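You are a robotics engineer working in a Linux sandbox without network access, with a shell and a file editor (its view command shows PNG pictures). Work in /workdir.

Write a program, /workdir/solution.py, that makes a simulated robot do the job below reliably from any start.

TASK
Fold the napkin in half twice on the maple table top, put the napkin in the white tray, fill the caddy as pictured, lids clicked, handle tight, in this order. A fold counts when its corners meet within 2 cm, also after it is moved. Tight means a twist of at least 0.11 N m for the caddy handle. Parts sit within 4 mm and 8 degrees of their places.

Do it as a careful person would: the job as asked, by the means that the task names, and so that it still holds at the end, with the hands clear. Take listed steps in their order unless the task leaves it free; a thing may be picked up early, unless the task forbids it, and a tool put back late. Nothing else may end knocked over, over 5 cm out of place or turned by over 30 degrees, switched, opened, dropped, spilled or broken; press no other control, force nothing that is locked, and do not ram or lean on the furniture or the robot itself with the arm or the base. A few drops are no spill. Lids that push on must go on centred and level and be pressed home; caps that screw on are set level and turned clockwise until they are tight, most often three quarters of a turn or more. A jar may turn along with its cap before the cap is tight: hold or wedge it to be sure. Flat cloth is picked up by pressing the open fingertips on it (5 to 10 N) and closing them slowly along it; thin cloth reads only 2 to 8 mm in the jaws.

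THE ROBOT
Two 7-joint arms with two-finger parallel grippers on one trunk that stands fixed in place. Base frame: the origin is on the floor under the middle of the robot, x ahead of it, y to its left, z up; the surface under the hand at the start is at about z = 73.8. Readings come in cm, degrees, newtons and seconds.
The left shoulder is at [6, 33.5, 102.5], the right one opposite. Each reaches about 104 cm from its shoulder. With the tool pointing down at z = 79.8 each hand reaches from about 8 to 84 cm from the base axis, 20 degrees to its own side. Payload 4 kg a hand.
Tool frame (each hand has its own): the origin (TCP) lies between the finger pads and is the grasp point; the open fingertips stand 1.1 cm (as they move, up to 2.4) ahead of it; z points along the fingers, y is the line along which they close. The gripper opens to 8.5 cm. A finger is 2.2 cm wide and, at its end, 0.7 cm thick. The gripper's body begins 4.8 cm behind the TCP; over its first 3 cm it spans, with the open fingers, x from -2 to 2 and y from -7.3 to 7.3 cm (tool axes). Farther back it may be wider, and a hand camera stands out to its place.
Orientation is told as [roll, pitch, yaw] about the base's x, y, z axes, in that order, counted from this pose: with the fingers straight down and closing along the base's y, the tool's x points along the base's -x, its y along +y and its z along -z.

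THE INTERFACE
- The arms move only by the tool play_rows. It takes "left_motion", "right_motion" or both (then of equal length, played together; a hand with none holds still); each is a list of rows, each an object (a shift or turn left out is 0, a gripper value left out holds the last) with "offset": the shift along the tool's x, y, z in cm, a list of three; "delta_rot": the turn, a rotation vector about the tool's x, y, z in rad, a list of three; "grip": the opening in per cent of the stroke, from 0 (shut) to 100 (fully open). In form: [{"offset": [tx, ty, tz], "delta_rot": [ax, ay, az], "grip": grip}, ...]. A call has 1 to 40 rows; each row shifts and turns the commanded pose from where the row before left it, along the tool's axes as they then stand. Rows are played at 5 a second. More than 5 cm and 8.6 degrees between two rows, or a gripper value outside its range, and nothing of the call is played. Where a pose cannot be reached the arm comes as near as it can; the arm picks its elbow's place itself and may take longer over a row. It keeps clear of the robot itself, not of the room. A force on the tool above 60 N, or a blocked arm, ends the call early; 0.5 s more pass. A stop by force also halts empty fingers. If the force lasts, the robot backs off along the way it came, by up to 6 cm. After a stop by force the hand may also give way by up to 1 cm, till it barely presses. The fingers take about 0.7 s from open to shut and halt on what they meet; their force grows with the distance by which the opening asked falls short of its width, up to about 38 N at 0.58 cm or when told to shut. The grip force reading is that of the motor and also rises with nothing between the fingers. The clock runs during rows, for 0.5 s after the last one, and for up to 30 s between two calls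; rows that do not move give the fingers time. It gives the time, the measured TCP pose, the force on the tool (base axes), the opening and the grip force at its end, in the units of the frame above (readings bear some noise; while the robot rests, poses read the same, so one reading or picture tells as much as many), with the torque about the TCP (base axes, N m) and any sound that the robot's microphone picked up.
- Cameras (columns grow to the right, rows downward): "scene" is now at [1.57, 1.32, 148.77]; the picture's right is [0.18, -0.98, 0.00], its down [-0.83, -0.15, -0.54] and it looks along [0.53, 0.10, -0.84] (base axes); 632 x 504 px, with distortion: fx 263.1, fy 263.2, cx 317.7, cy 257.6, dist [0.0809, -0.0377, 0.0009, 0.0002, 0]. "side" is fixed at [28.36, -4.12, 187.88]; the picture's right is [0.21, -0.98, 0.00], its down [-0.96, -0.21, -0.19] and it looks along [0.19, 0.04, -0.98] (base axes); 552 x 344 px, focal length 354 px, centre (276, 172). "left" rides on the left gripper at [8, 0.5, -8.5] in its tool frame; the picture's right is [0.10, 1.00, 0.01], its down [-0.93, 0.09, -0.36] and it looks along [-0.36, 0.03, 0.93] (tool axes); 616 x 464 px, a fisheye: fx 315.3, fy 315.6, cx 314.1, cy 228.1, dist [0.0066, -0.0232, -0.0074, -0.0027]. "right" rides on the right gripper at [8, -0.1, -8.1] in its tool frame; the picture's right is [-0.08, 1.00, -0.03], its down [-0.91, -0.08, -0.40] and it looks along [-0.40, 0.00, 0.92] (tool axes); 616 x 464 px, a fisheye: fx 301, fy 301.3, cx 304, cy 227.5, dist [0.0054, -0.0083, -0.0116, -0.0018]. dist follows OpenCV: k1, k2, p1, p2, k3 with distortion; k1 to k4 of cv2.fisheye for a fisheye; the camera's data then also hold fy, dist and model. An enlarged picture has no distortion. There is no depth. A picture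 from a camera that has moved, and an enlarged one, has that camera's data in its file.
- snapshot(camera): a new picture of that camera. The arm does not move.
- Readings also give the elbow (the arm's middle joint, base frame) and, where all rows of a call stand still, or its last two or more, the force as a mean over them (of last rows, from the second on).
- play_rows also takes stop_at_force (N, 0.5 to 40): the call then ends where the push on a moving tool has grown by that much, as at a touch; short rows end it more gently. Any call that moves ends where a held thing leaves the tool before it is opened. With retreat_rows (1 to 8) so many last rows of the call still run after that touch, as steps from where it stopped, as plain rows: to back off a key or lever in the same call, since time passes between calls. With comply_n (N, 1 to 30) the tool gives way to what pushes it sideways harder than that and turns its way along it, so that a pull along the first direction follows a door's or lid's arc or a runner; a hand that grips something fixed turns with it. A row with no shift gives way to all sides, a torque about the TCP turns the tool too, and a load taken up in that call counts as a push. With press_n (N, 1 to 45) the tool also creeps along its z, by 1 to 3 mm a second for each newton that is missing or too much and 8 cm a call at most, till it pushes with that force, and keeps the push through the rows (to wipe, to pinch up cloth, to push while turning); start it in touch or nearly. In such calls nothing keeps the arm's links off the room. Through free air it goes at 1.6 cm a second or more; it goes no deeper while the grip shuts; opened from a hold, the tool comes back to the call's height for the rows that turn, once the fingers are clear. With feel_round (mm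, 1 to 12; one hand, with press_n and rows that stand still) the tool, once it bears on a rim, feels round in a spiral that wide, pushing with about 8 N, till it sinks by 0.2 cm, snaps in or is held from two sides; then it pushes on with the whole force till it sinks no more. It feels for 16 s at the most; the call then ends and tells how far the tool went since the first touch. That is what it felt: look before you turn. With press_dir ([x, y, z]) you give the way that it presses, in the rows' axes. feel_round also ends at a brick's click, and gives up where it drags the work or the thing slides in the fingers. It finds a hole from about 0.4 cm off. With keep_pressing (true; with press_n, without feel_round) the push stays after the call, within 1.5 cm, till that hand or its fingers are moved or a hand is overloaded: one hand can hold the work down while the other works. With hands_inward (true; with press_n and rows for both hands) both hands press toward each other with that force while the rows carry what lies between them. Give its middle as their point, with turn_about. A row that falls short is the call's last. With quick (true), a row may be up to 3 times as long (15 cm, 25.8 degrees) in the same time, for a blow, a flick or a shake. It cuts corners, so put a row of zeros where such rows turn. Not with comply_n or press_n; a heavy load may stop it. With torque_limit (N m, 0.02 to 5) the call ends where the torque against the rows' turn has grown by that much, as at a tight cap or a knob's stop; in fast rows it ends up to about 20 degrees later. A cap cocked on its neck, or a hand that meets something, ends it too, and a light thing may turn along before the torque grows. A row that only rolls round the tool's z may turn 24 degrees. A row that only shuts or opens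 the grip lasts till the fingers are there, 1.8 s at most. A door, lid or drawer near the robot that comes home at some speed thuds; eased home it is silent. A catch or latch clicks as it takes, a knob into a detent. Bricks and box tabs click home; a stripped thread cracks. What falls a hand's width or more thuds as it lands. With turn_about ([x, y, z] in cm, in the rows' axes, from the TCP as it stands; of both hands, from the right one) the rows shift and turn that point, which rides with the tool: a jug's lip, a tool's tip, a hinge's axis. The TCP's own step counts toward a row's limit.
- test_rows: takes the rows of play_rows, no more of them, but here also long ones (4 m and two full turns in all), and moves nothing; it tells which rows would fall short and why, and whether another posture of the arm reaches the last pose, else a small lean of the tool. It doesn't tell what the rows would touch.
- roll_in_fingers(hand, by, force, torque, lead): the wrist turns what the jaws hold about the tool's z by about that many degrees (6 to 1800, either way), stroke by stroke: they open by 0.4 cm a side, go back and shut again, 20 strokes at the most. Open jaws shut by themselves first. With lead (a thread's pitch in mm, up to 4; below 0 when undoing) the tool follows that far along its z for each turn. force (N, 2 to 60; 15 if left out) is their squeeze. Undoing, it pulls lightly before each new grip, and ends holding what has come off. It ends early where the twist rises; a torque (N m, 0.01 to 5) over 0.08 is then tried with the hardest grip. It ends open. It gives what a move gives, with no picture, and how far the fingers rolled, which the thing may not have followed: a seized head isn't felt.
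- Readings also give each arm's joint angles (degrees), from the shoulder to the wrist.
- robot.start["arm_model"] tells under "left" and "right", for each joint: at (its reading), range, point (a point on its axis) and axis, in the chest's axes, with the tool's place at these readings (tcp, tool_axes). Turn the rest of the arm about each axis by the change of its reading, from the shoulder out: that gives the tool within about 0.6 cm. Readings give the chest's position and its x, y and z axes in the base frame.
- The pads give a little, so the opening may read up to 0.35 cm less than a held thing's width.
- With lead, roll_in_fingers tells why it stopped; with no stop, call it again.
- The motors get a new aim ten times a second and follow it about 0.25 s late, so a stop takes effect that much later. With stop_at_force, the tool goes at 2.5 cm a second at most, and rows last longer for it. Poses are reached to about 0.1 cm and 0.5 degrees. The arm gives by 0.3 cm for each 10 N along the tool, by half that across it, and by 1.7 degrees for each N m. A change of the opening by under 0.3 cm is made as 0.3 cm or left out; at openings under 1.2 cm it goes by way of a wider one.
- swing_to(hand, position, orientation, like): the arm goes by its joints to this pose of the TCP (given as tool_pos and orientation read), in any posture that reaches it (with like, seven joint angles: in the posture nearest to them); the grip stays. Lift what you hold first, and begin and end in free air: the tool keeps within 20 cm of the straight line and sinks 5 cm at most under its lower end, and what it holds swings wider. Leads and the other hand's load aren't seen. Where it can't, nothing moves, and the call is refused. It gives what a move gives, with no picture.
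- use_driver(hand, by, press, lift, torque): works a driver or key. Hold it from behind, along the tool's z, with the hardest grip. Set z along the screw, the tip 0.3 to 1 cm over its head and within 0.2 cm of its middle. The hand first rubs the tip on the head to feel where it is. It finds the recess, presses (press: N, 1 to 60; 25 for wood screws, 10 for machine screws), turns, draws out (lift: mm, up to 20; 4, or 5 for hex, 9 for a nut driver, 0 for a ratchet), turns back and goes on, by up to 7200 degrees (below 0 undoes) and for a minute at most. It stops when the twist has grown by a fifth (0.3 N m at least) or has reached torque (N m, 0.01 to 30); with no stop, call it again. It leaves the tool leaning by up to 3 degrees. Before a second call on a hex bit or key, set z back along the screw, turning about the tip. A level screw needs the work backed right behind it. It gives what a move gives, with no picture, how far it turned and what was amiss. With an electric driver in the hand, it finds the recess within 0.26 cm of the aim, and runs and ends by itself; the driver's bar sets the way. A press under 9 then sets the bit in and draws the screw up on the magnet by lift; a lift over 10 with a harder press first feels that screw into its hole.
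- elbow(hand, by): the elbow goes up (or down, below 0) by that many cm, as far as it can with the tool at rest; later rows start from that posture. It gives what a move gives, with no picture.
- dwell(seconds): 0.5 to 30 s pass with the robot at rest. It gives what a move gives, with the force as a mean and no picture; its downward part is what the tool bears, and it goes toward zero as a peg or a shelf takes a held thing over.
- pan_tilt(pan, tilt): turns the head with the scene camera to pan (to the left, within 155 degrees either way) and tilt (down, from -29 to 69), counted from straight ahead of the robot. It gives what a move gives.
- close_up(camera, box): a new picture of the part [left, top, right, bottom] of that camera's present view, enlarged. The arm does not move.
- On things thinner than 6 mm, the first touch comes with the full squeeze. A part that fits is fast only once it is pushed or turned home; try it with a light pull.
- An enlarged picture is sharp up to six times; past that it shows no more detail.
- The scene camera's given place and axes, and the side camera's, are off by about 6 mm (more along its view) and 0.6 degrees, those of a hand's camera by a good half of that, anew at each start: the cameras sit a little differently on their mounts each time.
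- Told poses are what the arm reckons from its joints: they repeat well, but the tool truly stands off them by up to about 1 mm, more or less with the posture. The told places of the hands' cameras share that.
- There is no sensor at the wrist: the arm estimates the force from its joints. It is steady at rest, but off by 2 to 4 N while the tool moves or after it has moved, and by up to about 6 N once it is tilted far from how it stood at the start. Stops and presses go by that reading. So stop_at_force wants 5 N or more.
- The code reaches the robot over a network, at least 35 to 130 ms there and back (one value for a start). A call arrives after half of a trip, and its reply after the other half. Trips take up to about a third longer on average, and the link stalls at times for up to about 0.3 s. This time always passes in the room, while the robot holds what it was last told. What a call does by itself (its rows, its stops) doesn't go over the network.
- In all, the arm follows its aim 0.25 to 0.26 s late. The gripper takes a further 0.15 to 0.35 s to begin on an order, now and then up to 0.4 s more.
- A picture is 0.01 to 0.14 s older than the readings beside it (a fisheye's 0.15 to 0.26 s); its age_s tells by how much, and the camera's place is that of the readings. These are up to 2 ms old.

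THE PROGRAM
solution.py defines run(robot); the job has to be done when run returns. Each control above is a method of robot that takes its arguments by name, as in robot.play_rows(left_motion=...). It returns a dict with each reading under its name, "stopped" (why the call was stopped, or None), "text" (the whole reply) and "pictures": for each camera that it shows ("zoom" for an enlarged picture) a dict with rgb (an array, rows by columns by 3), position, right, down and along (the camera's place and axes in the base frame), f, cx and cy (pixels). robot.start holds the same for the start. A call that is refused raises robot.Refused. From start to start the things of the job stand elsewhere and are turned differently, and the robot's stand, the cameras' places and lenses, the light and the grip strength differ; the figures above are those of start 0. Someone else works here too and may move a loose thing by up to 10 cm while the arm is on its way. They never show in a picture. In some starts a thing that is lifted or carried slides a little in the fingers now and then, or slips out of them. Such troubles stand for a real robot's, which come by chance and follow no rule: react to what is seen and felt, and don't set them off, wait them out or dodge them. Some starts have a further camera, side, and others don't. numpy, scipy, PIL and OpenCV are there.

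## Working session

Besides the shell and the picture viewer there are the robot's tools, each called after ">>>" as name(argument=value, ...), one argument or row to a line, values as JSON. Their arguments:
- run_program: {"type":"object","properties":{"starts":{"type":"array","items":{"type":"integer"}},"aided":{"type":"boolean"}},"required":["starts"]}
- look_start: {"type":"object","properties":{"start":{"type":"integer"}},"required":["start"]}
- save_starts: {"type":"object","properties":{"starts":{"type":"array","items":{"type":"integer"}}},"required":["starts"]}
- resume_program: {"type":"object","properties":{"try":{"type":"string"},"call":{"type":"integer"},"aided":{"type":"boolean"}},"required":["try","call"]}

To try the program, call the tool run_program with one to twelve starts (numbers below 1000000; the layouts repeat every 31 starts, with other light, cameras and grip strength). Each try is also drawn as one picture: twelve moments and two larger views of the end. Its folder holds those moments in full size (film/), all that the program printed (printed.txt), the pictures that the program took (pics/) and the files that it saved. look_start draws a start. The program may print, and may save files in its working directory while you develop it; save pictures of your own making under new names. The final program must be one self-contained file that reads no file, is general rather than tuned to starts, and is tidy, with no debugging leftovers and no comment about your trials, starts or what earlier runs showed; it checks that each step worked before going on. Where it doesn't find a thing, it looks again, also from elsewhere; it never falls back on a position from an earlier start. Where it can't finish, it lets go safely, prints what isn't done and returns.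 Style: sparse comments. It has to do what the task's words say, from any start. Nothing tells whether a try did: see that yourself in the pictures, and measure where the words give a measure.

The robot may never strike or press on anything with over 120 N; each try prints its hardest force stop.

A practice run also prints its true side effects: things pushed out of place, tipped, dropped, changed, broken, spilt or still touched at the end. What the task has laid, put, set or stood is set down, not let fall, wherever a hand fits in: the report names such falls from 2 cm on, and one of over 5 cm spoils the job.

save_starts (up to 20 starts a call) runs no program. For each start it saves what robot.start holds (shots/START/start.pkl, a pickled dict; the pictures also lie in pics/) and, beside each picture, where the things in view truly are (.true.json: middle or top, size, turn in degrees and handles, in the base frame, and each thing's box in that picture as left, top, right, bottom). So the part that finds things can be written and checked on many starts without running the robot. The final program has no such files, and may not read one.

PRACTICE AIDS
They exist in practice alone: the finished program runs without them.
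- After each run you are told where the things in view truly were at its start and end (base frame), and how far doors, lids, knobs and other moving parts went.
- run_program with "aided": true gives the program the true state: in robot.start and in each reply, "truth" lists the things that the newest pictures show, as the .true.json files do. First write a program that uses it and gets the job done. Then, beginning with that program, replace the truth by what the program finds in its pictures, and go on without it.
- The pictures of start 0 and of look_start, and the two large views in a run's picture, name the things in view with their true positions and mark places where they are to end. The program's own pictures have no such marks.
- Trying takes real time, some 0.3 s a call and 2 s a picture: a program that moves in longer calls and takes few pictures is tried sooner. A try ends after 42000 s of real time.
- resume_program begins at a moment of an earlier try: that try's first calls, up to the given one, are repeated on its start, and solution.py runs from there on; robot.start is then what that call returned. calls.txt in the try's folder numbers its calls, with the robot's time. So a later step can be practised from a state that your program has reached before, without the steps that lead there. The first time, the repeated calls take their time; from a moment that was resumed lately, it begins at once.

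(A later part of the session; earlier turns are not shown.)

```bash
cd /workdir && cat src/h_cloth.py && sed -n 1,330p src/i_napkin.py
```

```text
NAPKIN, CHECK, HEM = 32., 1.165, 0.855

Corner = collections.namedtuple('Corner', 'xy yaw score plain')
Packet = collections.namedtuple('Packet', 'hem yaw length depth area flatness')
Border = collections.namedtuple('Border', 'xy yaw plainness')


def standard(values):
    values = values - values.mean(-1, keepdims=True)
    return values / (np.linalg.norm(values, axis=-1, keepdims=True) + 1e-9)


def checkedness(blue, window):
    """How well the samples in a window show stripes along both of its axes, from 0 to about 1."""
    waves = [np.abs(standard(blue) @ np.exp(1j * np.pi * part(window) / CHECK)) for part in (np.real, np.imag)]
    return 2 * np.min(waves, 0) / np.sqrt(len(window))


class Cloth(Photo):
    """The checked napkin as a picture shows it."""

    def __init__(self, site, view, middle, half):
        self.table = table = site.table
        self.eye = view.eye
        self.view = view  # DEV
        super().__init__(view, middle, half, site.level(0.2), 0.15)
        self.blue = -self.tint.real - self.tint.imag
        open_top = table.in_view(view, self.xy, table.z, 5) & ~self.covered(view, table.z, site.posts(['napkin', 'tray']))
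        open_top &= self.rgb.max(2) > 25
        checks = open_top & (self.blue > 0.2) & (hue_gap(self.tint, 'blue') < 35)
        checks = self.reshaped(self.reshaped(checks, cv2.MORPH_OPEN, 0.15), cv2.MORPH_CLOSE, 1.1)
        near = ndimage.distance_transform_edt(~self.largest(checks)) * self.cell
        bare = ~self.covered(view, table.z, site.posts(['napkin'])) & ~site.in_tray(self.xy, 0.)
        bare &= (table.local(self.xy)[..., 0] > -0.3) | (self.rgb.max(2) > 0.75 * np.median(self.rgb.max(2)[near < 1]))
        pale = table.woodiness(self.tint) < 0.5
        self.mask = self.largest(self.reshaped(open_top & pale & (near <= 1.9 * bare), cv2.MORPH_OPEN, 0.3))
        self.spots = self.xy[self.mask]
        self.area = len(self.spots) * self.cell ** 2

    def reshaped(self, mask, operation, radius):
        return cv2.morphologyEx(mask.astype(np.uint8), operation, self.disc(radius)) > 0

    @staticmethod
    def largest(mask):
        labels, count = ndimage.label(mask)
        return labels == 1 + np.argmax(np.bincount(labels.ravel(), minlength=2)[1:])

    def covered(self, view, z, posts):
        """The cells that these posts hide."""
        mask = np.zeros((self.n, self.n), np.uint8)
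        for *xy, radius, top in posts:
            ends = self.to_cells([xy, view.eye[:2] + (xy - view.eye[:2]) * (view.eye[2] - z) / (view.eye[2] - z - top)])
            cv2.line(mask, *np.round(ends).astype(int).tolist(), 1, int(2 * radius / self.cell) + 2)
        return mask > 0

    def pick(self, raster, places):
        cells = (places - complex(*self.origin)) / self.cell + (0.5 + 0.5j)
        return raster[cells.imag.astype(int).clip(0, self.n - 1), cells.real.astype(int).clip(0, self.n - 1)]

    def corners(self):
        """The napkin's own corners that lie flat and free. Their edges run along yaw and yaw + 90 degrees."""
        steps = HEM + (np.arange(-2, 9) + 0.5) * CHECK / 3
        patch = np.add.outer(steps, 1j * steps).ravel()
        patch = patch[np.abs(patch) < 4.3]
        around = np.r_[steps - 0.5j, 1j * steps - 0.5]
        first, second = ((-1) ** ((part(patch) - HEM) // CHECK) for part in (np.real, np.imag))
        patterns = standard(np.array([first + second, first - second]))
        share = self.mean(self.mask, 2.5)
        rim = self.reshaped(self.mask, cv2.MORPH_DILATE, 0.7) & (share > 0.14) & (share < 0.33)
        places, yaws = self.xy[rim] @ [1, 1j], np.arange(0, 360, 4)
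        scores = np.zeros((self.n, self.n))
        kinds = np.zeros((self.n, self.n), int)
        trials = []
        for spin in np.exp(1j * np.radians(yaws)):
            inner, outer = (np.add.outer(places, offsets * spin) for offsets in (patch, around))
            shape = self.pick(self.mask, inner).mean(1) ** 2 * (1 - self.pick(self.mask, outer).mean(1))
            trials += list(np.abs(patterns @ standard(self.pick(self.blue, inner)).T) * shape)
        scores[rim], kinds[rim] = np.max(trials, 0), np.argmax(trials, 0)
        return [Corner(xy, yaws[kinds[cell] // 2], score, kinds[cell] % 2 == 0)
                for xy, cell, score in self.peaks(scores, 0.7, 4, 3.) if self.table.local(xy)[0] > -2.5]

    def near_corners(self):
        """The two corners of a whole hem that lies stretched out nearest to the robot, or none."""
        pairs = [(a, b) for a, b in itertools.permutations(self.corners, 2)
                 if (22 if a.plain != b.plain else NAPKIN - 0.8) < norm(a.xy - b.xy) < NAPKIN + 1.5
                 and abs(wrap(heading(b.xy - a.xy) - a.yaw)) < 30 and abs(wrap(heading(a.xy - b.xy) - b.yaw - 90)) < 30]
        return min(pairs, key=lambda pair: self.table.local(pair[0].xy + pair[1].xy)[0], default=())

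    def footprint(self):
        """The spots that are cloth even if the heap stands up and hides the table behind it."""
        sight = self.spots - self.eye[:2]
        return self.spots[self.read(self.mask, self.spots + 2.2 * sight / (self.eye[2] - self.table.z)) > 0.5]

    def border(self):
        """Points a centimetre apart, anticlockwise round the cloth, and how plainly each lies on a flat, straight hem."""
        line = max(cv2.findContours(self.mask.astype(np.uint8), cv2.RETR_EXTERNAL, cv2.CHAIN_APPROX_NONE)[0], key=len)
        line = ndimage.gaussian_filter1d(self.to_xy(line[::-1, 0]), 2, axis=0, mode='wrap') @ [1, 1j]
        walked = np.cumsum(np.abs(line - np.roll(line, 1)))
        line = np.interp(np.arange(1, walked[-1]), walked, line)
        chords = np.roll(line, -3) - np.roll(line, 3)
        window = np.add.outer(np.arange(-7.5, 8), 1j * np.arange(1, 9)).ravel() * CHECK / 4
        blue = self.pick(self.blue, line[:, None] + np.outer(chords / np.abs(chords), window))
        plainness = checkedness(blue, window) * np.interp(np.abs(chords), [5.5, 5.85], [0, 1])
        return Border(np.c_[line.real, line.imag], np.degrees(np.angle(chords)), plainness)

    def inner_spots(self):
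        depth = ndimage.distance_transform_edt(self.mask) * self.cell
        return self.xy[depth >= min(6., 0.9 * depth.max())]

    def packet(self, facing):
        """The folded cloth as a rectangle that faces about this way. The hem is its near side, from left to right."""
        yaw = facing + wrap(cv2.minAreaRect(self.spots.astype(np.float32))[2] - facing, 90)
        ahead, aside = (self.spots @ way(yaw + np.array([0, 90]))).T
        hem = []
        for side in (1, -1):
            near = ahead[side * aside > (side * aside).max() - 4].min()
            hem.append(spun((near, side * (side * aside[ahead < near + 4]).max()), yaw))
        depths = [np.ptp(ahead[np.abs(aside - middle) < 1]) for middle in np.percentile(aside, [15, 30, 50, 70, 85])]
        return Packet(np.array(hem), heading(hem[0] - hem[1]) - 90, norm(hem[0] - hem[1]), np.median(depths), self.area,
                      max(self.regularity(self.spots.mean(0), yaw + tweak) for tweak in range(-8, 9, 2)))

    def regularity(self, middle, yaw):
        """How evenly the checks run on round about a place."""
        window = np.add.outer(np.arange(-15, 15), 1j * np.arange(-15, 15)).ravel() * CHECK / 3
        return checkedness(self.pick(self.blue, complex(*middle) + window * complex(*way(yaw))), window)

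    def posts(self):
        """The heap as upright cylinders, highest in its middle."""
        depth = (ndimage.distance_transform_edt(self.mask) * self.cell)[::8, ::8]
        keep = (depth > 0.5) & ((depth < 2) | (np.indices(depth.shape) % 2 == 0).all(0))
        return [(*xy, min(d, 2.), min(1 + d, 4.5)) for xy, d in zip(self.xy[::8, ::8][keep], depth[keep])]


FREE_LENGTH, WHOLE_HEM = 26.6, 30.6
BACK_ARCH = [(19.6, 8.5), (14.6, 10.7), (11.6, 10.7), (8.6, 9.3), (5.1, 6.5), (0.6, 2.8), (0.6, 0.6)]
SCOOP_GAP, STRIP_WIDTH, TRAIL_TURN = 6., 15.7, 85.
RUB = [(0, 0, 1.8), (0, -0.8, 3.3), (1.2, -0.8, 4), (-0.4, -0.2, 4), (1.2, 0, 4), (-0.4, 0.5, 4), (1.2, 0.6, 4), (0, 0.7, 4)]
ARCH = [(0.02, 4), (0.08, 7.3), (0.17, 10), (0.29, 11.8), (0.42, 12.5), (0.55, 12), (0.68, 9), (0.8, 5.8), (0.91, 3), (1, 1.4)]

Pinch = collections.namedtuple('Pinch', 'xy closing gap force anchored')
Hold = collections.namedtuple('Hold', 'worth pinch inward side', defaults=[0])
Takeup = collections.namedtuple('Takeup', 'cost pinches stances')
Track = collections.namedtuple('Track', 'cost poses lag')
Station = collections.namedtuple('Station', 'xy height yaw span pitch tilt')


class Missed(Trouble):
    """A pinch came up empty."""


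class Slipped(Trouble):
    """A hand lost the cloth."""


def crowding(arms, options, gaps, apart=15):
    """A cost for each pairing of the two arms' stances, for hands or forearms that come too near each other."""
    hands, forearms = [], []
    for arm, stances, gap in zip(arms, options, gaps):
        hands.append(np.array([pos + hand_balls(gap)[:, :3] @ R.T for _, pos, R in stances]))
        forearms.append(np.array([np.linspace(arm.shoulder, pos - WRIST * R[:, 2], 16) for _, pos, R in stances]))
    hands, forearms = (np.linalg.norm(a[:, None, :, None] - b[None, :, None], axis=-1) for a, b in (hands, forearms))
    radii = hand_balls(0)[:, 3]
    return 30 * np.maximum(0, 3 - (hands - radii - radii[:, None]).min((2, 3))) + 12 * np.maximum(0, apart - forearms.min((2, 3)))


def holds_cloth(arm):
    return 0.08 <= arm.gap < 2.5


def closing_rows(arm, pinch):
    """Rows that close the fingers slowly; an anchored pinch leaves the finger on its closing side in place."""
    count = max(1, int(arm.gap / 0.5))
    step = arm.axes.T @ at(way(pinch.closing), 0) * pinch.anchored * arm.gap / 2 / count
    gaps = np.linspace(min(arm.gap, STROKE), 0, count + 1)[1:]
    rows = [{'grip': 100 * gap / STROKE, 'offset': (step * bool(i) + [0.01 * (-1) ** i, 0, 0]).tolist()}
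            for i, gap in enumerate([*gaps, 0.])]
    return [{}, *rows, {'grip': 0}]


def extend(tracks, goals, speed):
    """Add equally many poses to each arm's track, up to its goal."""
    count = max(len(arm.path(*goal, tracks[arm][-1], speed)) for arm, goal in goals.items())
    for arm, goal in goals.items():
        tracks[arm] += arm.path(*goal, tracks[arm][-1], rows=count)


class Draper:
    """Pinches the cloth with one hand or both, carries it and lays it down.

    A station gives the point between the hands, the way they face, their distance, their forward lean
    and how much higher the left one is.
    """

    def __init__(self, site):
        self.site, self.bot = site, site.bot
        self.held, self.steady, self.blocked_at = {}, [], []
        self.station = None

    def pinch_stances(self, arm, pinch, spins, goal):
        site = self.site
        yaws, leans = tilted([pinch.closing + 90, pinch.closing - 90], range(-50, 51, 5))
        points = at(pinch.xy, site.table.z) + np.outer(1.1 * np.abs(tool(yaws, leans)[:, 2, 0]), UP)
        stances = []
        for cost, pos, R in site.stances(arm, points, tip_reach(pinch.gap), yaws, leans, pinch.gap, ['napkin']):
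            roll = np.abs(arm.roll_of(pos, R) + spins - wrap(arm.bearing(goal) - arm.bearing(pos, R))).max()
            stances.append(Stance(cost + 3 * max(0, roll - 135) + 2 * max(0, norm(goal - arm.shoulder[:2]) - 55), pos, R))
        return stances

    def plan(self, pinches, goal, spin=0.):
        """The best stances for these hands' pinches. Two hands are to end side by side at the goal, one turned by spin."""
        arms, turns = self.bot.arms, np.array([0, TRAIL_TURN])
        if all(arm in pinches or arm in self.held for arm in arms):
            left, right = (pinches[arm].xy if arm in pinches else arm.tip[:2] for arm in arms)
            spin, turns = wrap(self.site.table.yaw + 90 - heading(left - right)), np.zeros(1)
        options = [self.pinch_stances(arm, pinches[arm], spin - arm.side * turns, goal) if arm in pinches
                   else [Stance(0, arm.pos, arm.axes)] for arm in arms]
        costs = np.add.outer(*([stance.cost for stance in stances] for stances in options))
        costs += crowding(arms, options, [pinches.get(arm, arm).gap for arm in arms])
        best = np.unravel_index(costs.argmin(), costs.shape)
        return Takeup(costs.min() + 2 * max(0, abs(spin) - 95) * (len(pinches) + len(self.held) - 1), pinches,
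                      {arm: stances[i] for arm, stances, i in zip(arms, options, best) if arm in pinches})

    def pleat(self, plan):
        """Press the fingertips on the cloth and close them slowly."""
        site = self.site
        for arm, (_, pos, R) in plan.stances.items():
            aside = 3 * arm.side * site.table.leftward * (len(plan.stances) - 1)
            site.travel(arm, arm.within_reach(pos + at(aside, 9), R), R, plan.pinches[arm].gap)
        for height in (6, 0.5):
            self.bot.move_both({arm: (pos + height * UP, R) for arm, (_, pos, R) in plan.stances.items()}, speed=1.5)
        force = max(pinch.force for pinch in plan.pinches.values())
        for _ in range(5):
            if not self.bot.play({arm: closing_rows(arm, pinch) for arm, pinch in plan.pinches.items()}, press_n=force):
                break

    def pinch(self, plan, facing=None):
        self.pleat(plan)
        self.hold(plan, facing)

    def hold(self, plan, facing=None):
        log('pinched', round(plan.cost), [(arm.name, self.site.table.local(p.xy).round(1).tolist(), arm.gap) for arm, p in plan.pinches.items()])  # DEV
        if not all(holds_cloth(arm) for arm in plan.stances):
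            self.let_go(plan.stances)
            raise Missed('the fingers did not catch the napkin')
        self.steady = list(self.held)
        self.take_station([*self.held, *plan.stances], facing)
        self.held.update({arm: turn(UP, -self.station.yaw) @ arm.axes for arm in plan.stances})

    def take_station(self, arms, facing):
        tips = np.array([arm.tip for arm in self.bot.arms if arm in arms]) - self.site.table.z * UP
        middle, across = tips.mean(0), tips[0] - tips[-1]
        yaw = heading(across) - 90 if len(tips) == 2 else facing
        self.station = Station(middle[:2], middle[2], yaw, norm(across[:2]), 0., across[2])

    def check_hold(self):
        empty = [arm for arm in self.held if not holds_cloth(arm)]
        if empty:
            log('slipped', [arm.name for arm in empty])  # DEV
            self.let_go(empty)
            raise Slipped('the napkin slipped out of the fingers')

    def pose(self, arm, station):
        site = self.site
        xy = station.xy + arm.side * station.span / 2 * way(station.yaw + 90)
        posts = site.posts(['napkin'])
        below = posts[np.linalg.norm(posts[:, :2] - xy, axis=1) < posts[:, 2] + 1.8, 3]
        height = max([station.height + arm.side * station.tilt / 2, *below + 1.2])
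        yaw = site.table.yaw if arm in self.steady else station.yaw
        pitches, banks = (np.ravel(v) for v in np.meshgrid(range(-60, 62, 2), range(-40, 41, 5) if len(self.held) == 1 else 0))
        swings = Rotation.from_euler('xyz', np.c_[banks, -pitches, np.full(len(banks), yaw)], degrees=True).as_matrix()
        stances = site.stances(arm, at(xy, site.level(height)), tip_reach(0), *yaw_and_lean(swings @ self.held[arm]), 0, ['napkin'])
        return stances[np.argmin([s.cost for s in stances] + 1.5 * np.abs(pitches - station.pitch) + 2.5 * np.abs(banks))][1:]

    def carry(self, *changes, speed=2.5):
        """Pass through stations, each given by what differs from the one before."""
        poses = {arm: [(arm.pos, arm.axes)] for arm in self.held}
        for change in changes:
            start, end = self.station, self.station._replace(**change)
            end = end._replace(yaw=start.yaw + wrap(end.yaw - start.yaw))
            legs = int(abs(end.yaw - start.yaw) / 15) + 1
            for share in np.arange(1, legs + 1) / legs:
                self.station = Station(*(a + share * (b - a) for a, b in zip(start, end)))
                extend(poses, {arm: self.pose(arm, self.station) for arm in self.held}, speed)
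        self.follow(poses)

    def follow(self, tracks):
        """Cloth that settles in the fingers can stop a move; it then goes on from where it is."""
        for _ in range(4):
            stopped = self.bot.play({arm: arm.rows(track[1:]) for arm, track in tracks.items()})
            self.check_hold()
            if not stopped or 'blocked' in stopped:
                break
            done = np.argmin(sum(np.array([norm(pos - arm.pos) for pos, _ in track]) for arm, track in tracks.items()))
            rest, tracks = tracks, {arm: [(arm.pos, arm.axes)] for arm in tracks}
            extend(tracks, {arm: track[done] for arm, track in rest.items()}, 2)
            tracks = {arm: track + rest[arm][done + 1:] for arm, track in tracks.items()}
        log('carried', [(arm.name, round(norm(arm.pos - t[-1][0]), 1), round(angle_between(arm.axes, t[-1][1]))) for arm, t in tracks.items()]) if any(norm(arm.pos - t[-1][0]) > 1.5 for arm, t in tracks.items()) else 0  # DEV
        if any(norm(arm.pos - track[-1][0]) > 5 for arm, track in tracks.items()):
            self.take_station(self.held, self.station.yaw)
            raise Trouble('the arms cannot carry the napkin that way')

    def stretch(self, most):
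        """Draw the left hand away until the resting right hand feels the cloth pull."""
        left, right = self.bot.arms
        apart, rest = unit(left.tip - right.tip), right.force
        for _ in range(10):
            pull, left_over = (right.force - rest) @ apart, most - norm(left.tip - right.tip)
            if pull > 0.6 or left_over < 0.2:
                break
            if left_over > 3:
                left.shift(apart * left_over, speed=0.3, stop_at_force=5)
            else:
                left.shift(apart * 0.3)
        log('stretched %.1f -> %.1f pull %.1f' % (self.station.span, norm(left.tip - right.tip), pull), _)  # DEV
        if pull > 2:
            left.shift(apart * (1 - pull) / 12)
        self.station = self.station._replace(xy=(left.tip + right.tip)[:2] / 2, span=norm((left.tip - right.tip)[:2]))

    def hang(self, side, length, depth=-5):
        """Lift the cloth and let it hang down before the table's front edge.

        A single hand turns the face that it has pinched toward the robot, so that this face comes to lie uppermost again.
        """
        table, start = self.site.table, self.station
        yaw = table.yaw - TRAIL_TURN * sum(arm.side for arm in self.held)
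        low = max(start.height, 4 + abs(start.tilt) / 2)
        swung = bool(self.steady) * 0.6 * wrap(table.yaw - start.yaw)
        self.carry(dict(height=low, span=max(0, start.span - 0.3)), speed=1)
        apart = np.hypot(start.span, start.tilt)
        span = min(NAPKIN, max(self.station.span, min(24, apart - 1), apart - 4))
        near = table.spot(10, side)
        self.carry(dict(height=max(low, length / 2), yaw=start.yaw + swung, xy=0.6 * start.xy + 0.4 * near, tilt=0.7 * start.tilt, pitch=0),
                   dict(height=length, yaw=yaw, xy=near, tilt=0, span=span),
                   dict(height=length + 1, xy=table.spot(depth, side)))

    def drag_in(self, side, depth, height=4.5):
        """Draw the hanging cloth over the table's edge, which keeps its end from folding under."""
        table = self.site.table
        self.carry(dict(xy=table.spot(-5, side), height=height + 0.5))
        self.carry(dict(xy=table.spot(0, side), height=height, pitch=-10),
                   dict(xy=table.spot(6, side), height=height + 1, pitch=-25),
                   dict(xy=table.spot(depth, side), height=height, pitch=-30), speed=1.5)

    def drop_hem(self):
        """Open the outer fingers only, so that the hem falls over the table's edge and cannot tuck under."""
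        bot, inward, gaps = self.bot, at(self.site.table.inward, 0), np.linspace(1, 4, 4)
        self.held = {}
        bot.play({arm: arm.rows([(arm.pos - inward * gap / 2, arm.axes) for gap in gaps], gaps) for arm in bot.arms})
        bot.move_both({arm: (arm.within_reach(arm.pos + 8 * UP, arm.axes), None) for arm in bot.arms}, speed=2)

    def let_go(self, arms, ahead=0.):
        arms = list(arms)
        self.held = {arm: axes for arm, axes in self.held.items() if arm not in arms}
        self.bot.play({arm: [{'grip': min(100, 35 + 12 * arm.gap)}, {}] for arm in arms})
        for step, speed in ((at(ahead * way(self.station.yaw if ahead else 0), 2), 1), (8 * UP, 2.5)):
            self.bot.move_both({arm: (arm.within_reach(arm.pos + step, arm.axes), None) for arm in arms}, speed=speed)
        self.site.park(*arms)
        if self.held:
            self.take_station(self.held, self.station.yaw)
        self.steady = []

    def lay_down(self):
        with contextlib.suppress(Trouble):
            self.carry(dict(height=1.5), speed=1.5)
        if self.held:
            self.let_go(self.held, ahead=2.5)

    def slide(self, middle, spread, stops):
        """Press the open fingertips on the folded cloth and slide it through these places and turns."""
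        site, options = self.site, []
        yaws, leans = tilted([spread + 90, spread - 90], range(-30, 31, 5))
        for arm in self.bot.arms:
            legs = [site.stances(arm, at(xy, site.level(0.9)), tip_reach(SCOOP_GAP), yaws + spin,
                                 leans @ turn(UP, -spin)[:2, :2], SCOOP_GAP, ['napkin']) for xy, spin in [(middle, 0), *stops]]
            for stances in zip(*legs):
                rolls = [arm.roll_of(pos, R) for _, pos, R in stances]
                options.append((sum(stance.cost for stance in stances) + 300 * (np.abs(np.diff(rolls)).max() > 180), arm, stances))
        cost, arm, ((_, pos, R), *stances) = min(options, key=lambda option: option[0])
        log('slide', arm.name, round(cost))  # DEV
        site.park(arm.other)
        site.travel(arm, arm.within_reach(pos + 5 * UP, R), R, SCOOP_GAP)
        arm.move(pos, R, speed=1)
        tracks = {arm: [(pos, R)]}
        for stance in stances:
            extend(tracks, {arm: stance[1:]}, 0.8)
        arm.play([{}] * 7 + arm.rows(tracks[arm]) + [{}] * 2, press_n=8)
        arm.move(arm.within_reach(arm.pos + 6 * UP, arm.axes), speed=1.5)


class Overhang:
    """Corners of the folded napkin that hang over the table's edge, where a hand can take them all by their faces.

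    Places on the cloth are told from these corners: along the hem that runs by the table's edge, and across it.
    """

    def __init__(self, draper, arm, corner, facing):
        self.draper, self.site, self.bot = draper, draper.site, draper.bot
        self.arm, self.corner, self.yaw = arm, corner, facing - 90 * arm.side
        self.frame = np.array([way(self.yaw), way(facing)])

    def stance(self):
        """The pose that has the lower finger beneath the corners."""
        arm, table = self.arm, self.site.table
        start = self.corner + self.BITE * self.frame[0]
        spot = start - self.frame[1] * (table.local(start)[0] + 1.8) / (self.frame[1] @ table.inward)
        splay, lean, roll = np.array(list(itertools.product(range(5, 31, 5), range(50, 76, 5), range(-20, 31, 10)))).T
        headings = table.yaw + arm.side * (splay - 90)
        yaws, leans = headings - arm.side * (90 + roll), (way(headings) * lean).T
        points = at(spot, table.z - 3.1) + arm.side * SCOOP_GAP / 2 * tool(yaws, leans)[..., 1]
        stances = self.site.stances(arm, points, tip_reach(SCOOP_GAP), yaws, leans, SCOOP_GAP, ['napkin'], way(headings).T * 58)
        starts = np.array([self.run_up(pos, R) for _, pos, R in stances])
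        room = self.site.clearance(starts, tool(yaws, leans), SCOOP_GAP, ['napkin'])
        crouch = np.array([[CROUCH - arm.stretch(p + 4 * UP, R) for p in (pos, start)] for (_, pos, R), start in zip(stances, starts)])
        costs = [stance.cost for stance in stances] + np.maximum(0, crouch) @ (80, 30)
        costs += 0.3 * (splay + np.abs(roll)) + 80 * np.maximum(0, 0.5 - room) + 20 * np.maximum(0, STAND_FRONT + 7 - starts[:, 0])
        return stances[costs.argmin()]._replace(cost=costs.min())

    @staticmethod
    def run_up(pos, R):
        return pos - at(6 * unit(R[:2, 2]), 0)

    def footprint(self):
        return self.corner + list(itertools.product(np.linspace(0, self.LENGTH, 17), range(0, 17, 2))) @ self.frame

    def cost(self):
        cramp = max(0, 2.5 - self.site.room_at(self.footprint(), ['napkin']).min())
        return self.stance().cost + 25 * cramp + 15 * sum(max(0, 5 - norm(self.corner - xy)) for xy in self.draper.blocked_at)

    def claims(self):
        """The room that the hand and the cloth need here, as balls."""
        (_, pos, R), hand = self.stance(), hand_balls(SCOOP_GAP)
        return np.vstack([np.c_[origin + hand[:, :3] @ R.T, hand[:, 3] + 1] for origin in (pos, self.run_up(pos, R))]
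                         + [(*xy, self.site.table.z, 2.) for xy in self.footprint()])

    def reach_beneath(self, pos, R):
        arm, site, before = self.arm, self.site, self.run_up(pos, R)
        poses = site.route(arm, before + 4.5 * UP, R, SCOOP_GAP)
        arm.play(arm.rows(poses[:len(poses) // 2 + 1], SCOOP_GAP))
        arm.raise_elbow()
        site.travel(arm, before + 4.5 * UP, R, SCOOP_GAP)
        arm.move(before, R, speed=2, settle=2)
        if all(arm.move(pos, R, speed=1, stop_at_force=force) for force in (10, 15, 20)) or norm(arm.pos - pos) > 0.8:
            arm.move(before, R, speed=1)
            arm.move(before + 4.5 * UP, R)
            raise Trouble('the hand met something on its way beneath the corners')

    def take(self):
        """Lift the corners on the lower finger, which only slips beneath them while it rubs along the hem, and close."""
        arm, site = self.arm, self.site
        _, pos, R = self.stance()
        try:
            self.reach_beneath(pos, R)
        except Trouble:
            self.draper.blocked_at.append(self.corner)
            raise
        track = {arm: [(pos, R)]}
        for ahead, inward, up in RUB:
            extend(track, {arm: (pos + at(ahead * self.frame[0] + inward * site.table.inward, up), R)}, 0.6)
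        arm.play(arm.rows(track[arm]))
        corners(site, 'beneath')  # DEV
        gaps = np.linspace(SCOOP_GAP, 0, 9)
```

```bash
cd /workdir && sed -n 330,640p src/i_napkin.py
```

```text
        gaps = np.linspace(SCOOP_GAP, 0, 9)
        poses = [(arm.pos - R @ [0, arm.side * (SCOOP_GAP - gap) / 2, tip_reach(gap) - tip_reach(SCOOP_GAP)], R) for gap in gaps]
        arm.play(arm.rows(poses, [*gaps[1:], 0]) + [{'grip': 0}])
        corners(site, 'taken %.1f,%.1f,%.1f:' % (*site.table.local(arm.tip), arm.tip[2] - site.table.z)); keep(self.bot.zoom('scene', arm.tip, 9))  # DEV
        if not self.THICKNESS < arm.gap < 2.5:
            self.release([arm])
            raise Missed('the fingers did not catch all of the overhanging corners')

    def release(self, arms):
        """Draw the fingers off the cloth's end, which then falls forward."""
        self.draper.held = {}
        self.bot.play({arm: [{'grip': min(100, 15 + 12 * arm.gap)}] for arm in arms})
        tracks = {arm: arm.path(arm.within_reach(arm.pos - 4 * arm.axes[:, 2], arm.axes), rows=6) for arm in arms}
        self.bot.play({arm: arm.rows(track, np.linspace(2, 4.5, 6)) for arm, track in tracks.items()})
        self.bot.move_both({arm: (arm.within_reach(arm.pos + 6 * UP, arm.axes), None) for arm in arms})


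class Turner(Overhang):
    """Turns the overhanging end of the once folded napkin over onto the other end."""

    LENGTH, THICKNESS, SKEW, OVERHANG, BITE = NAPKIN, 0.175, 9., 2.9, 2.3

    def side_hems(self):
        """Where the side hems pass while the first fold is made."""
        return self.corner + list(itertools.product((0, NAPKIN), range(0, 31, 2))) @ np.array([self.frame[0], self.site.table.inward])

    def cost(self):
        ends = {self.arm: (NAPKIN - 3, 1), self.arm.other: (NAPKIN - 4, STRIP_WIDTH)}
        far = sum(max(0, norm(self.corner + end @ self.frame - arm.shoulder[:2]) - 66) for arm, end in ends.items())
        tight = max(0, 2 - self.site.room_at(self.side_hems(), ['napkin', 'tray', 'caddy']).min())
        pinch, goal = self.crease_hold()
        hold = min(stance.cost for stance in self.draper.pinch_stances(self.arm.other, pinch, np.zeros(1), goal))
        return super().cost() + hold + 2 * far + 40 * tight

    def claims(self):
        return np.vstack([super().claims()] + [(*xy, self.site.table.z, 2.) for xy in self.side_hems()])

    def crease_hold(self):
        pinch = Pinch(self.corner + (1.75, STRIP_WIDTH - 0.8) @ self.frame, self.yaw, 4.7, 10, True)
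        return pinch, pinch.xy + 26 * self.frame[0]

    def carry(self, goals):
        """Move both hands' fingertips over an arch to their goals, leaning back more and more."""
        site, arms = self.site, self.bot.arms
        tracks = {arm: [(arm.pos, arm.axes)] for arm in arms}
        tweaks = np.array(list(itertools.product(range(-15, 16, 5), repeat=2)))
        for share, height in ARCH:
            options, costs = [], []
            for arm in arms:
                yaw, lean = yaw_and_lean(arm.axes)
                tip = at(arm.tip[:2] + share * (goals[arm] - arm.tip[:2]), site.level(height))
                yaws = np.full(len(tweaks), yaw + min(1, 2 * share) * wrap(self.yaw + 90 - yaw, 180))
                lean = lean + share * ((-25, 15 * (arm is self.arm)) @ self.frame - lean)
                leans = yaw_and_lean(tracks[arm][-1][1])[1] + tweaks
                options.append(site.stances(arm, tip, tip_reach(0), yaws, leans, 3 * share, ['napkin'], lean))
                costs.append([stance.cost for stance in options[-1]])
            costs = np.add.outer(*costs) + crowding(arms, options, (0, 0), 0)
            best = np.unravel_index(costs.argmin(), costs.shape)
            extend(tracks, {arm: stances[i][1:] for arm, stances, i in zip(arms, options, best)}, 1.8)
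        log('arc', round(costs.min()), [(self.frame @ yaw_and_lean(t[-1][1])[1]).round().tolist() for t in tracks.values()])  # DEV
        self.draper.follow(tracks)

    def drawn(self, target):
        """Where the far corner has got to while this end was taken up."""
        before = (self.site.cloth.spots @ self.frame[0]).max()
        self.site.look_at_cloth(self.corner + (NAPKIN / 2, 8) @ self.frame)
        pull = before - (self.site.cloth.spots @ self.frame[0]).max()
        log('pull %.1f' % pull); snapshot(self.site)  # DEV
        return target - self.frame[0] * (pull if -1 < pull < 2.5 else 0.8)

    def turn_over(self, target):
        arm, other = self.arm, self.arm.other
        self.take()
        bites = {arm: (-3.4, (arm.tip[:2] - self.corner) @ self.frame[1] - 0.1), other: (-3.3, STRIP_WIDTH - 0.8)}
        arm.shift(at(0.8 * self.frame[1], 0.2))
        try:
            pinch, goal = self.crease_hold()
            self.draper.pleat(self.draper.plan({other: pinch}, goal))
            target = self.drawn(target)
            self.draper.held = dict.fromkeys(self.bot.arms, TOOL_DOWN)
            self.draper.check_hold()
            self.carry({hand: target + bite @ self.frame for hand, bite in bites.items()})
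            corners(self.site, 'over')  # DEV
        finally:
            self.release([hand for hand in self.bot.arms if hand.gap < 2.5])


class Tower(Overhang):
    """Tows the twice folded napkin by its four corners over the rim into the tray.

    It follows like a trailer whose axle lies a little behind its middle.
    """

    LENGTH, THICKNESS, SKEW, OVERHANG, BITE = NAPKIN / 2, 0.255, 25., 3.7, 2.8
    MIDDLE, AXLE = 11.3, 16.

    def bends(self, first, last, way_in):
        """The corners' places and headings along two arcs of these radii and the line that joins them, or None."""
        facing = self.yaw - 135
        hubs = self.corner - spun((self.AXLE, first), facing), self.site.tray.xy - spun((self.AXLE - self.MIDDLE, last), way_in)
        slant = (last - first) / norm(hubs[1] - hubs[0])
        if abs(slant) > 1:
            return None
        straight = facing - (facing - heading(hubs[1] - hubs[0]) - np.degrees(np.arcsin(slant))) % 360
        yaws = np.linspace(facing, straight, 9), np.linspace(straight, straight - (straight - way_in) % np.copysign(360, last), 9)
        arcs = [hub + spun((self.AXLE, radius), arc).T for hub, radius, arc in zip(hubs, (first, last), yaws)]
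        spots = np.vstack(arcs)
        walked = np.r_[0, np.cumsum(np.linalg.norm(np.diff(spots, axis=0), axis=1))]
        steps = np.linspace(0, walked[-1], int(walked[-1] / 2))
        return np.array([np.interp(steps, walked, values) for values in (*spots.T, np.hstack(yaws))]).T

    def outlines(self, poses):
        """Points round the napkin at each pose; the first four lie on its leading edges."""
        offsets = self.MIDDLE * np.array([(-1, 1), (-1, -1), (-0.6, 0.6), (-0.6, -0.6), (-1.5, 0.5), (-1.5, -0.5), (-2, 0), (0, 0)])
        return np.stack([poses[:, :2] + spun(offset, poses[:, 2]).T for offset in offsets], 1)

    def snags(self, poses):
        """A cost for edges that would tuck under: they may meet nothing but the tray, and that only after the corners."""
        site, outlines = self.site, self.outlines(poses)
        outside = np.cumsum(site.in_tray(poses[:, :2], -0.5)) == 0
        room = min(site.room_at(outlines, ['napkin', 'tray']).min(), site.room_at(outlines[outside, :4], ['napkin']).min(initial=9))
        overhang = -site.table.local(outlines)[..., 0].min()
        return 40 * max(0, 1.5 - room) + 4 * max(0, 4 - room) + 8 * max(0, overhang - 4)

    def landing(self, grip, pose):
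        """The cost of holding the corners at a pose, and how far the hand then best lags behind their turn."""
        (yaw, lean), options = yaw_and_lean(grip), []
        tip = at(pose[:2] - 3 * way(pose[2]), self.site.level(1.8))
        for lag in range(0, 91, 30):
            spin = pose[2] - self.yaw + 135 + lag
            leans = np.outer(np.arange(-35, 46, 10), way(heading(lean) + spin))
            stance = self.site.stance(self.arm, tip, tip_reach(0), np.full(len(leans), yaw + spin), leans, 3., ['napkin'], leans[-1])
            options.append((stance.cost + 0.5 * lag, lag))
        return min(options)

    def track(self):
        tracks, grip = [], self.stance().axes
        for way_in in self.site.tray.yaw + np.arange(45, 360, 90):
            strain, lag = self.landing(grip, at(self.site.tray.xy + self.MIDDLE * way(way_in), way_in))
            for first, last in itertools.product((1, 4, 8), (-22, -14, 14, 22)):
                poses = self.bends(first, last, way_in)
                if poses is not None:
                    effort = 1.5 * len(poses) + 0.2 * np.abs(np.diff(poses[:, 2])).sum() + 10 / first + 200 / abs(last)
                    tracks.append(Track(strain + effort + self.snags(poses), poses, lag))
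        return min(tracks, key=lambda track: track.cost)

    def cost(self):
        return super().cost() + self.track.cost

    def claims(self):
        return np.vstack([super().claims()] + [(*xy, self.site.table.z, 2.) for xy in np.vstack(self.outlines(self.track.poses))])

    def tow(self):
        arm, draper, (_, poses, lag) = self.arm, self.draper, self.track
        self.take()
        yaw, lean = yaw_and_lean(arm.axes)
        draper.take_station([arm], heading(-lean))
        draper.station = draper.station._replace(pitch=-norm(lean))
        draper.held, draper.steady = {arm: tool(yaw - draper.station.yaw)}, []
        spins = poses[:, 2] - poses[0, 2]
        spots = poses[:, :2] + spun(arm.tip[:2] - self.corner, spins).T
        raised = np.minimum(1, np.cumsum(self.site.in_tray(spots, 7.)) / 2)
        yaws = draper.station.yaw + spins + lag * np.cumsum(raised) / raised.sum()
        stations = [dict(xy=xy, yaw=yaw, height=1.3 + 2.7 * up, pitch=15 * up - 60) for xy, yaw, up in zip(spots, yaws, raised)]
        log('track', round(_), lag, self.site.table.local(spots[[0, len(spots) // 2, -1]]).round().tolist(), spins[[len(spots) // 2, -1]].round())  # DEV
        try:
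            draper.carry(*stations[:-2], stations[-1] | dict(height=1.8), speed=1.2)
        finally:
            self.release([arm])


class Folder:
    """Spreads the napkin, folds it twice and lays it in the tray."""

    def __init__(self, picker):
        self.picker, self.site, self.draper = picker, picker.site, Draper(picker.site)
        self.hidden = self.site.cloth.spots[::40]
        self.misses, self.merits, self.hems_taken = [], dict.fromkeys(self.site.bot.arms, 0), 0
        self.folds, self.place, self.corners_toward = 0, None, 0.
        self.claims = self.claim_room()

    def lane(self):
        """How far from the table's end the spread napkin best fits between the caddy and the tray."""
        site, table = self.site, self.site.table
        posts = site.posts(['napkin', *site.parts])
        depth, side = table.local(posts).T
        middles = np.arange(table.local(site.caddy.xy)[1], table.local(site.tray.xy)[1], 0.5)
        overlap = np.maximum(0, NAPKIN / 2 + 2.5 + posts[:, 2] - np.abs(side - middles[:, None]))
        weights = np.interp(depth, [14, 19, 32, 38], [7, 1, 0.6, 0])
        return middles[np.argmin((overlap * weights).max(1) - 0.001 * middles)]

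    def intrusion(self, name, spots, claims):
        """How far a part at each of these spots reaches into the lane or into claimed room."""
        kind, (depth, side) = KINDS[name[0]], self.site.table.local(spots).T
        aside = np.linalg.norm(np.array(spots)[:, None, :2] - claims[:, :2], axis=2) - kind.radius
        apart = np.hypot(np.maximum(0, aside), np.maximum(0, claims[:, 2] - self.site.level(kind.height)))
        return np.maximum((claims[:, 3] - apart).max(1), np.minimum(side - self.lane() + NAPKIN / 2 + 4, 40 - depth))

    def strays(self, claims):
        """The parts that lie in the way."""
        return [name for name, part in self.site.parts.items() if self.intrusion(name, part_posts(name, part), claims).max() > 0]

    def claim_room(self):
        """The room for taking up overhanging corners, where that is easy and few parts have to make way."""
        cleared = copy.copy(self.site)
        cleared.parts = {}
        return np.vstack([self.place_for(kind, Draper(cleared), lambda place: 12 * len(self.strays(place.claims()))).claims()
                          for kind in (Turner, Tower)])

    def put_aside(self, name):
        def wanted(spots):
            margin = 2.5 if name[0] == 'shaker' else 1
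            return -20 * np.maximum(0, self.intrusion(name, spots, self.claims) + margin) - 0.05 * self.site.table.local(spots)[:, 1]

        self.picker.move(name, *self.picker.free_spot(name, wanted))

    def effort(self, name):
        """How hard a part is to grip; a low one with cloth close round it may be half covered."""
        part, cloth = self.site.parts[name], self.site.cloth
        around = np.sum(np.linalg.norm(cloth.spots - part.xy, axis=1) < 3.5) * cloth.cell ** 2
        return min(grip.cost for grip in self.picker.grips(name, part)) + 15 * around * (name[0] != 'shaker')

    def clear_lane(self):
        """Move the parts aside that can be gripped; true when none is left in the way or hidden."""
        if self.picker.name:
            self.picker.recover()
        for _ in range(12):
            costs = {name: self.effort(name) for name in self.strays(self.claims)}
            log('strays', {title(n): round(c) for n, c in costs.items()}) if costs else 0  # DEV
            if not costs or min(costs.values()) > 70:
                break
            try:
                self.picker.persist(self.put_aside, min(costs, key=costs.get), tries=2)
            except Trouble:
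                self.picker.recover()
                return False
        log('parts', len(self.site.parts), len(self.hidden)) if len(self.site.parts) < 9 else 0  # DEV
        return not self.strays(self.claims) and (len(self.site.parts) == 2 * len(WELLS) + 1 or len(self.hidden) < 8)

    def is_free(self, spots):
        site = self.site
        by_rim = site.in_tray(spots, 0.) & ~site.in_tray(spots, -5.)
        return (site.room_at(spots, ['napkin']) > 0.8) & ~by_rim & (site.table.local(spots)[:, 0] > 2.4)

    def tips(self):
        """Pinches across the cloth's outermost points, the thinnest being worth the most."""
        cloth, tips = self.site.cloth, []
        spots = cloth.footprint()[::5]
        free = spots[self.is_free(spots)]
        for end in free[np.unique(np.argmax(free @ way(np.arange(0, 360, 15)), axis=0))] if len(free) else []:
            xy = free[np.linalg.norm(free - end, axis=1) < 5.5].mean(0)
            area = 5 * cloth.cell ** 2 * np.sum(np.linalg.norm(spots - end, axis=1) < 6)
            if all(norm(xy - other.pinch.xy) > 1 for other in tips):
                tips.append(Hold(35 - area, Pinch(xy, heading(end - xy) + 90, 5.4, 14, False), heading(xy - end)))
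        return tips

    def hem_holds(self):
        border = self.site.cloth.border
        plainness = ndimage.minimum_filter1d(border.plainness, 3, mode='wrap')
        return [Hold(30 * plain - 5, Pinch(xy + 0.85 * way(yaw + 90), yaw, 5.6, 14, False), yaw + 90)
                for xy, yaw, plain in zip(border.xy, border.yaw, plainness) if plain > 0.55]

    def corner_hold(self, corner, edge):
        """A pinch on one of a corner's hems, far enough from the corner to leave that uncreased."""
        border, toward = self.site.cloth.border, corner.yaw + 90 * edge
        xy = corner.xy + 3.6 * way(toward) + 0.85 * way(corner.yaw + 90 * (1 - edge))
        plainness = border.plainness[np.linalg.norm(border.xy - xy - 0.5 * way(toward), axis=1).argmin()]
        return Hold(20 + 60 * plainness, Pinch(xy, toward, 4.7, 14, True), corner.yaw + 45, 2 * edge - 1)

    def ply_holds(self):
        """Light pinches well inside the cloth, which take its upper ply alone and so undo a fold."""
        spots = self.site.cloth.inner_spots()
        return [Hold(150 if self.folds else -100, Pinch(spots[np.argmax(spots @ way(yaw))], yaw + 45, 4.5, 7, False), yaw + 180)
                for yaw in self.site.table.yaw + np.array([135, -135])]

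    def holds(self, arm):
        """Where a hand pinches next: best at a corner next to the one that is held, else at the cloth's trailing end.

        The cloth only hangs flat if each hand has the hem that is to be its side hem.
        """
        site, holds = self.site, self.tips() + self.hem_holds() + self.ply_holds()
        holder = arm.other if arm.other in self.draper.held else None
        for corner, edge in itertools.product(site.cloth.corners, (0, 1)):
            hold = self.corner_hold(corner, edge)
            gain = 20 if hold.side == arm.side else -40
            if holder and hold.side == arm.side:
                gain += np.interp(norm(holder.tip - at(corner.xy, site.table.z)), [16, 24, 30], [0, 40, 70])
            holds.append(hold._replace(worth=hold.worth + gain))
        spots = np.array([hold.pinch.xy for hold in holds])
        flaws = sum(60 * (np.linalg.norm(spots - miss, axis=1) < 2.5) for miss in self.misses) + 400 * ~self.is_free(spots)
        if holder:
            apart = np.linalg.norm(spots - holder.tip[:2], axis=1)
            too_near = (apart < 15) | ((holder.tip[:2] - spots) @ site.table.inward < 0)
            flaws = flaws + 2.5 * site.table.local(spots)[:, 0] + np.abs(apart - 27) + 500 * too_near
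        return sorted((hold._replace(worth=hold.worth - flaw) for hold, flaw in zip(holds, flaws)), key=lambda hold: -hold.worth)

    def plan(self, left, right):
        return self.draper.plan(dict(zip(self.site.bot.arms, (left, right))), self.site.table.spot(8, self.lane()))

    def take_corner(self):
        """Pinch the napkin with a free hand; false if it offers no hold."""
        site, draper, goal = self.site, self.draper, self.site.table.spot(8, self.lane())
        holder, self.misses = next(iter(draper.held), None), []
        for harder in (0, 3, 3, 4):
            options = []
            for arm, hold in [(arm, hold) for arm in site.bot.arms if arm is not holder for hold in self.holds(arm)]:
                if all(-hold.worth < option[0] for option in options):
                    spin = wrap(site.table.yaw + 180 - hold.inward) + 90 * arm.side
                    plan = draper.plan({arm: hold.pinch._replace(force=hold.pinch.force + harder)}, goal, spin)
                    options.append((plan.cost - hold.worth, arm, plan, hold))
```

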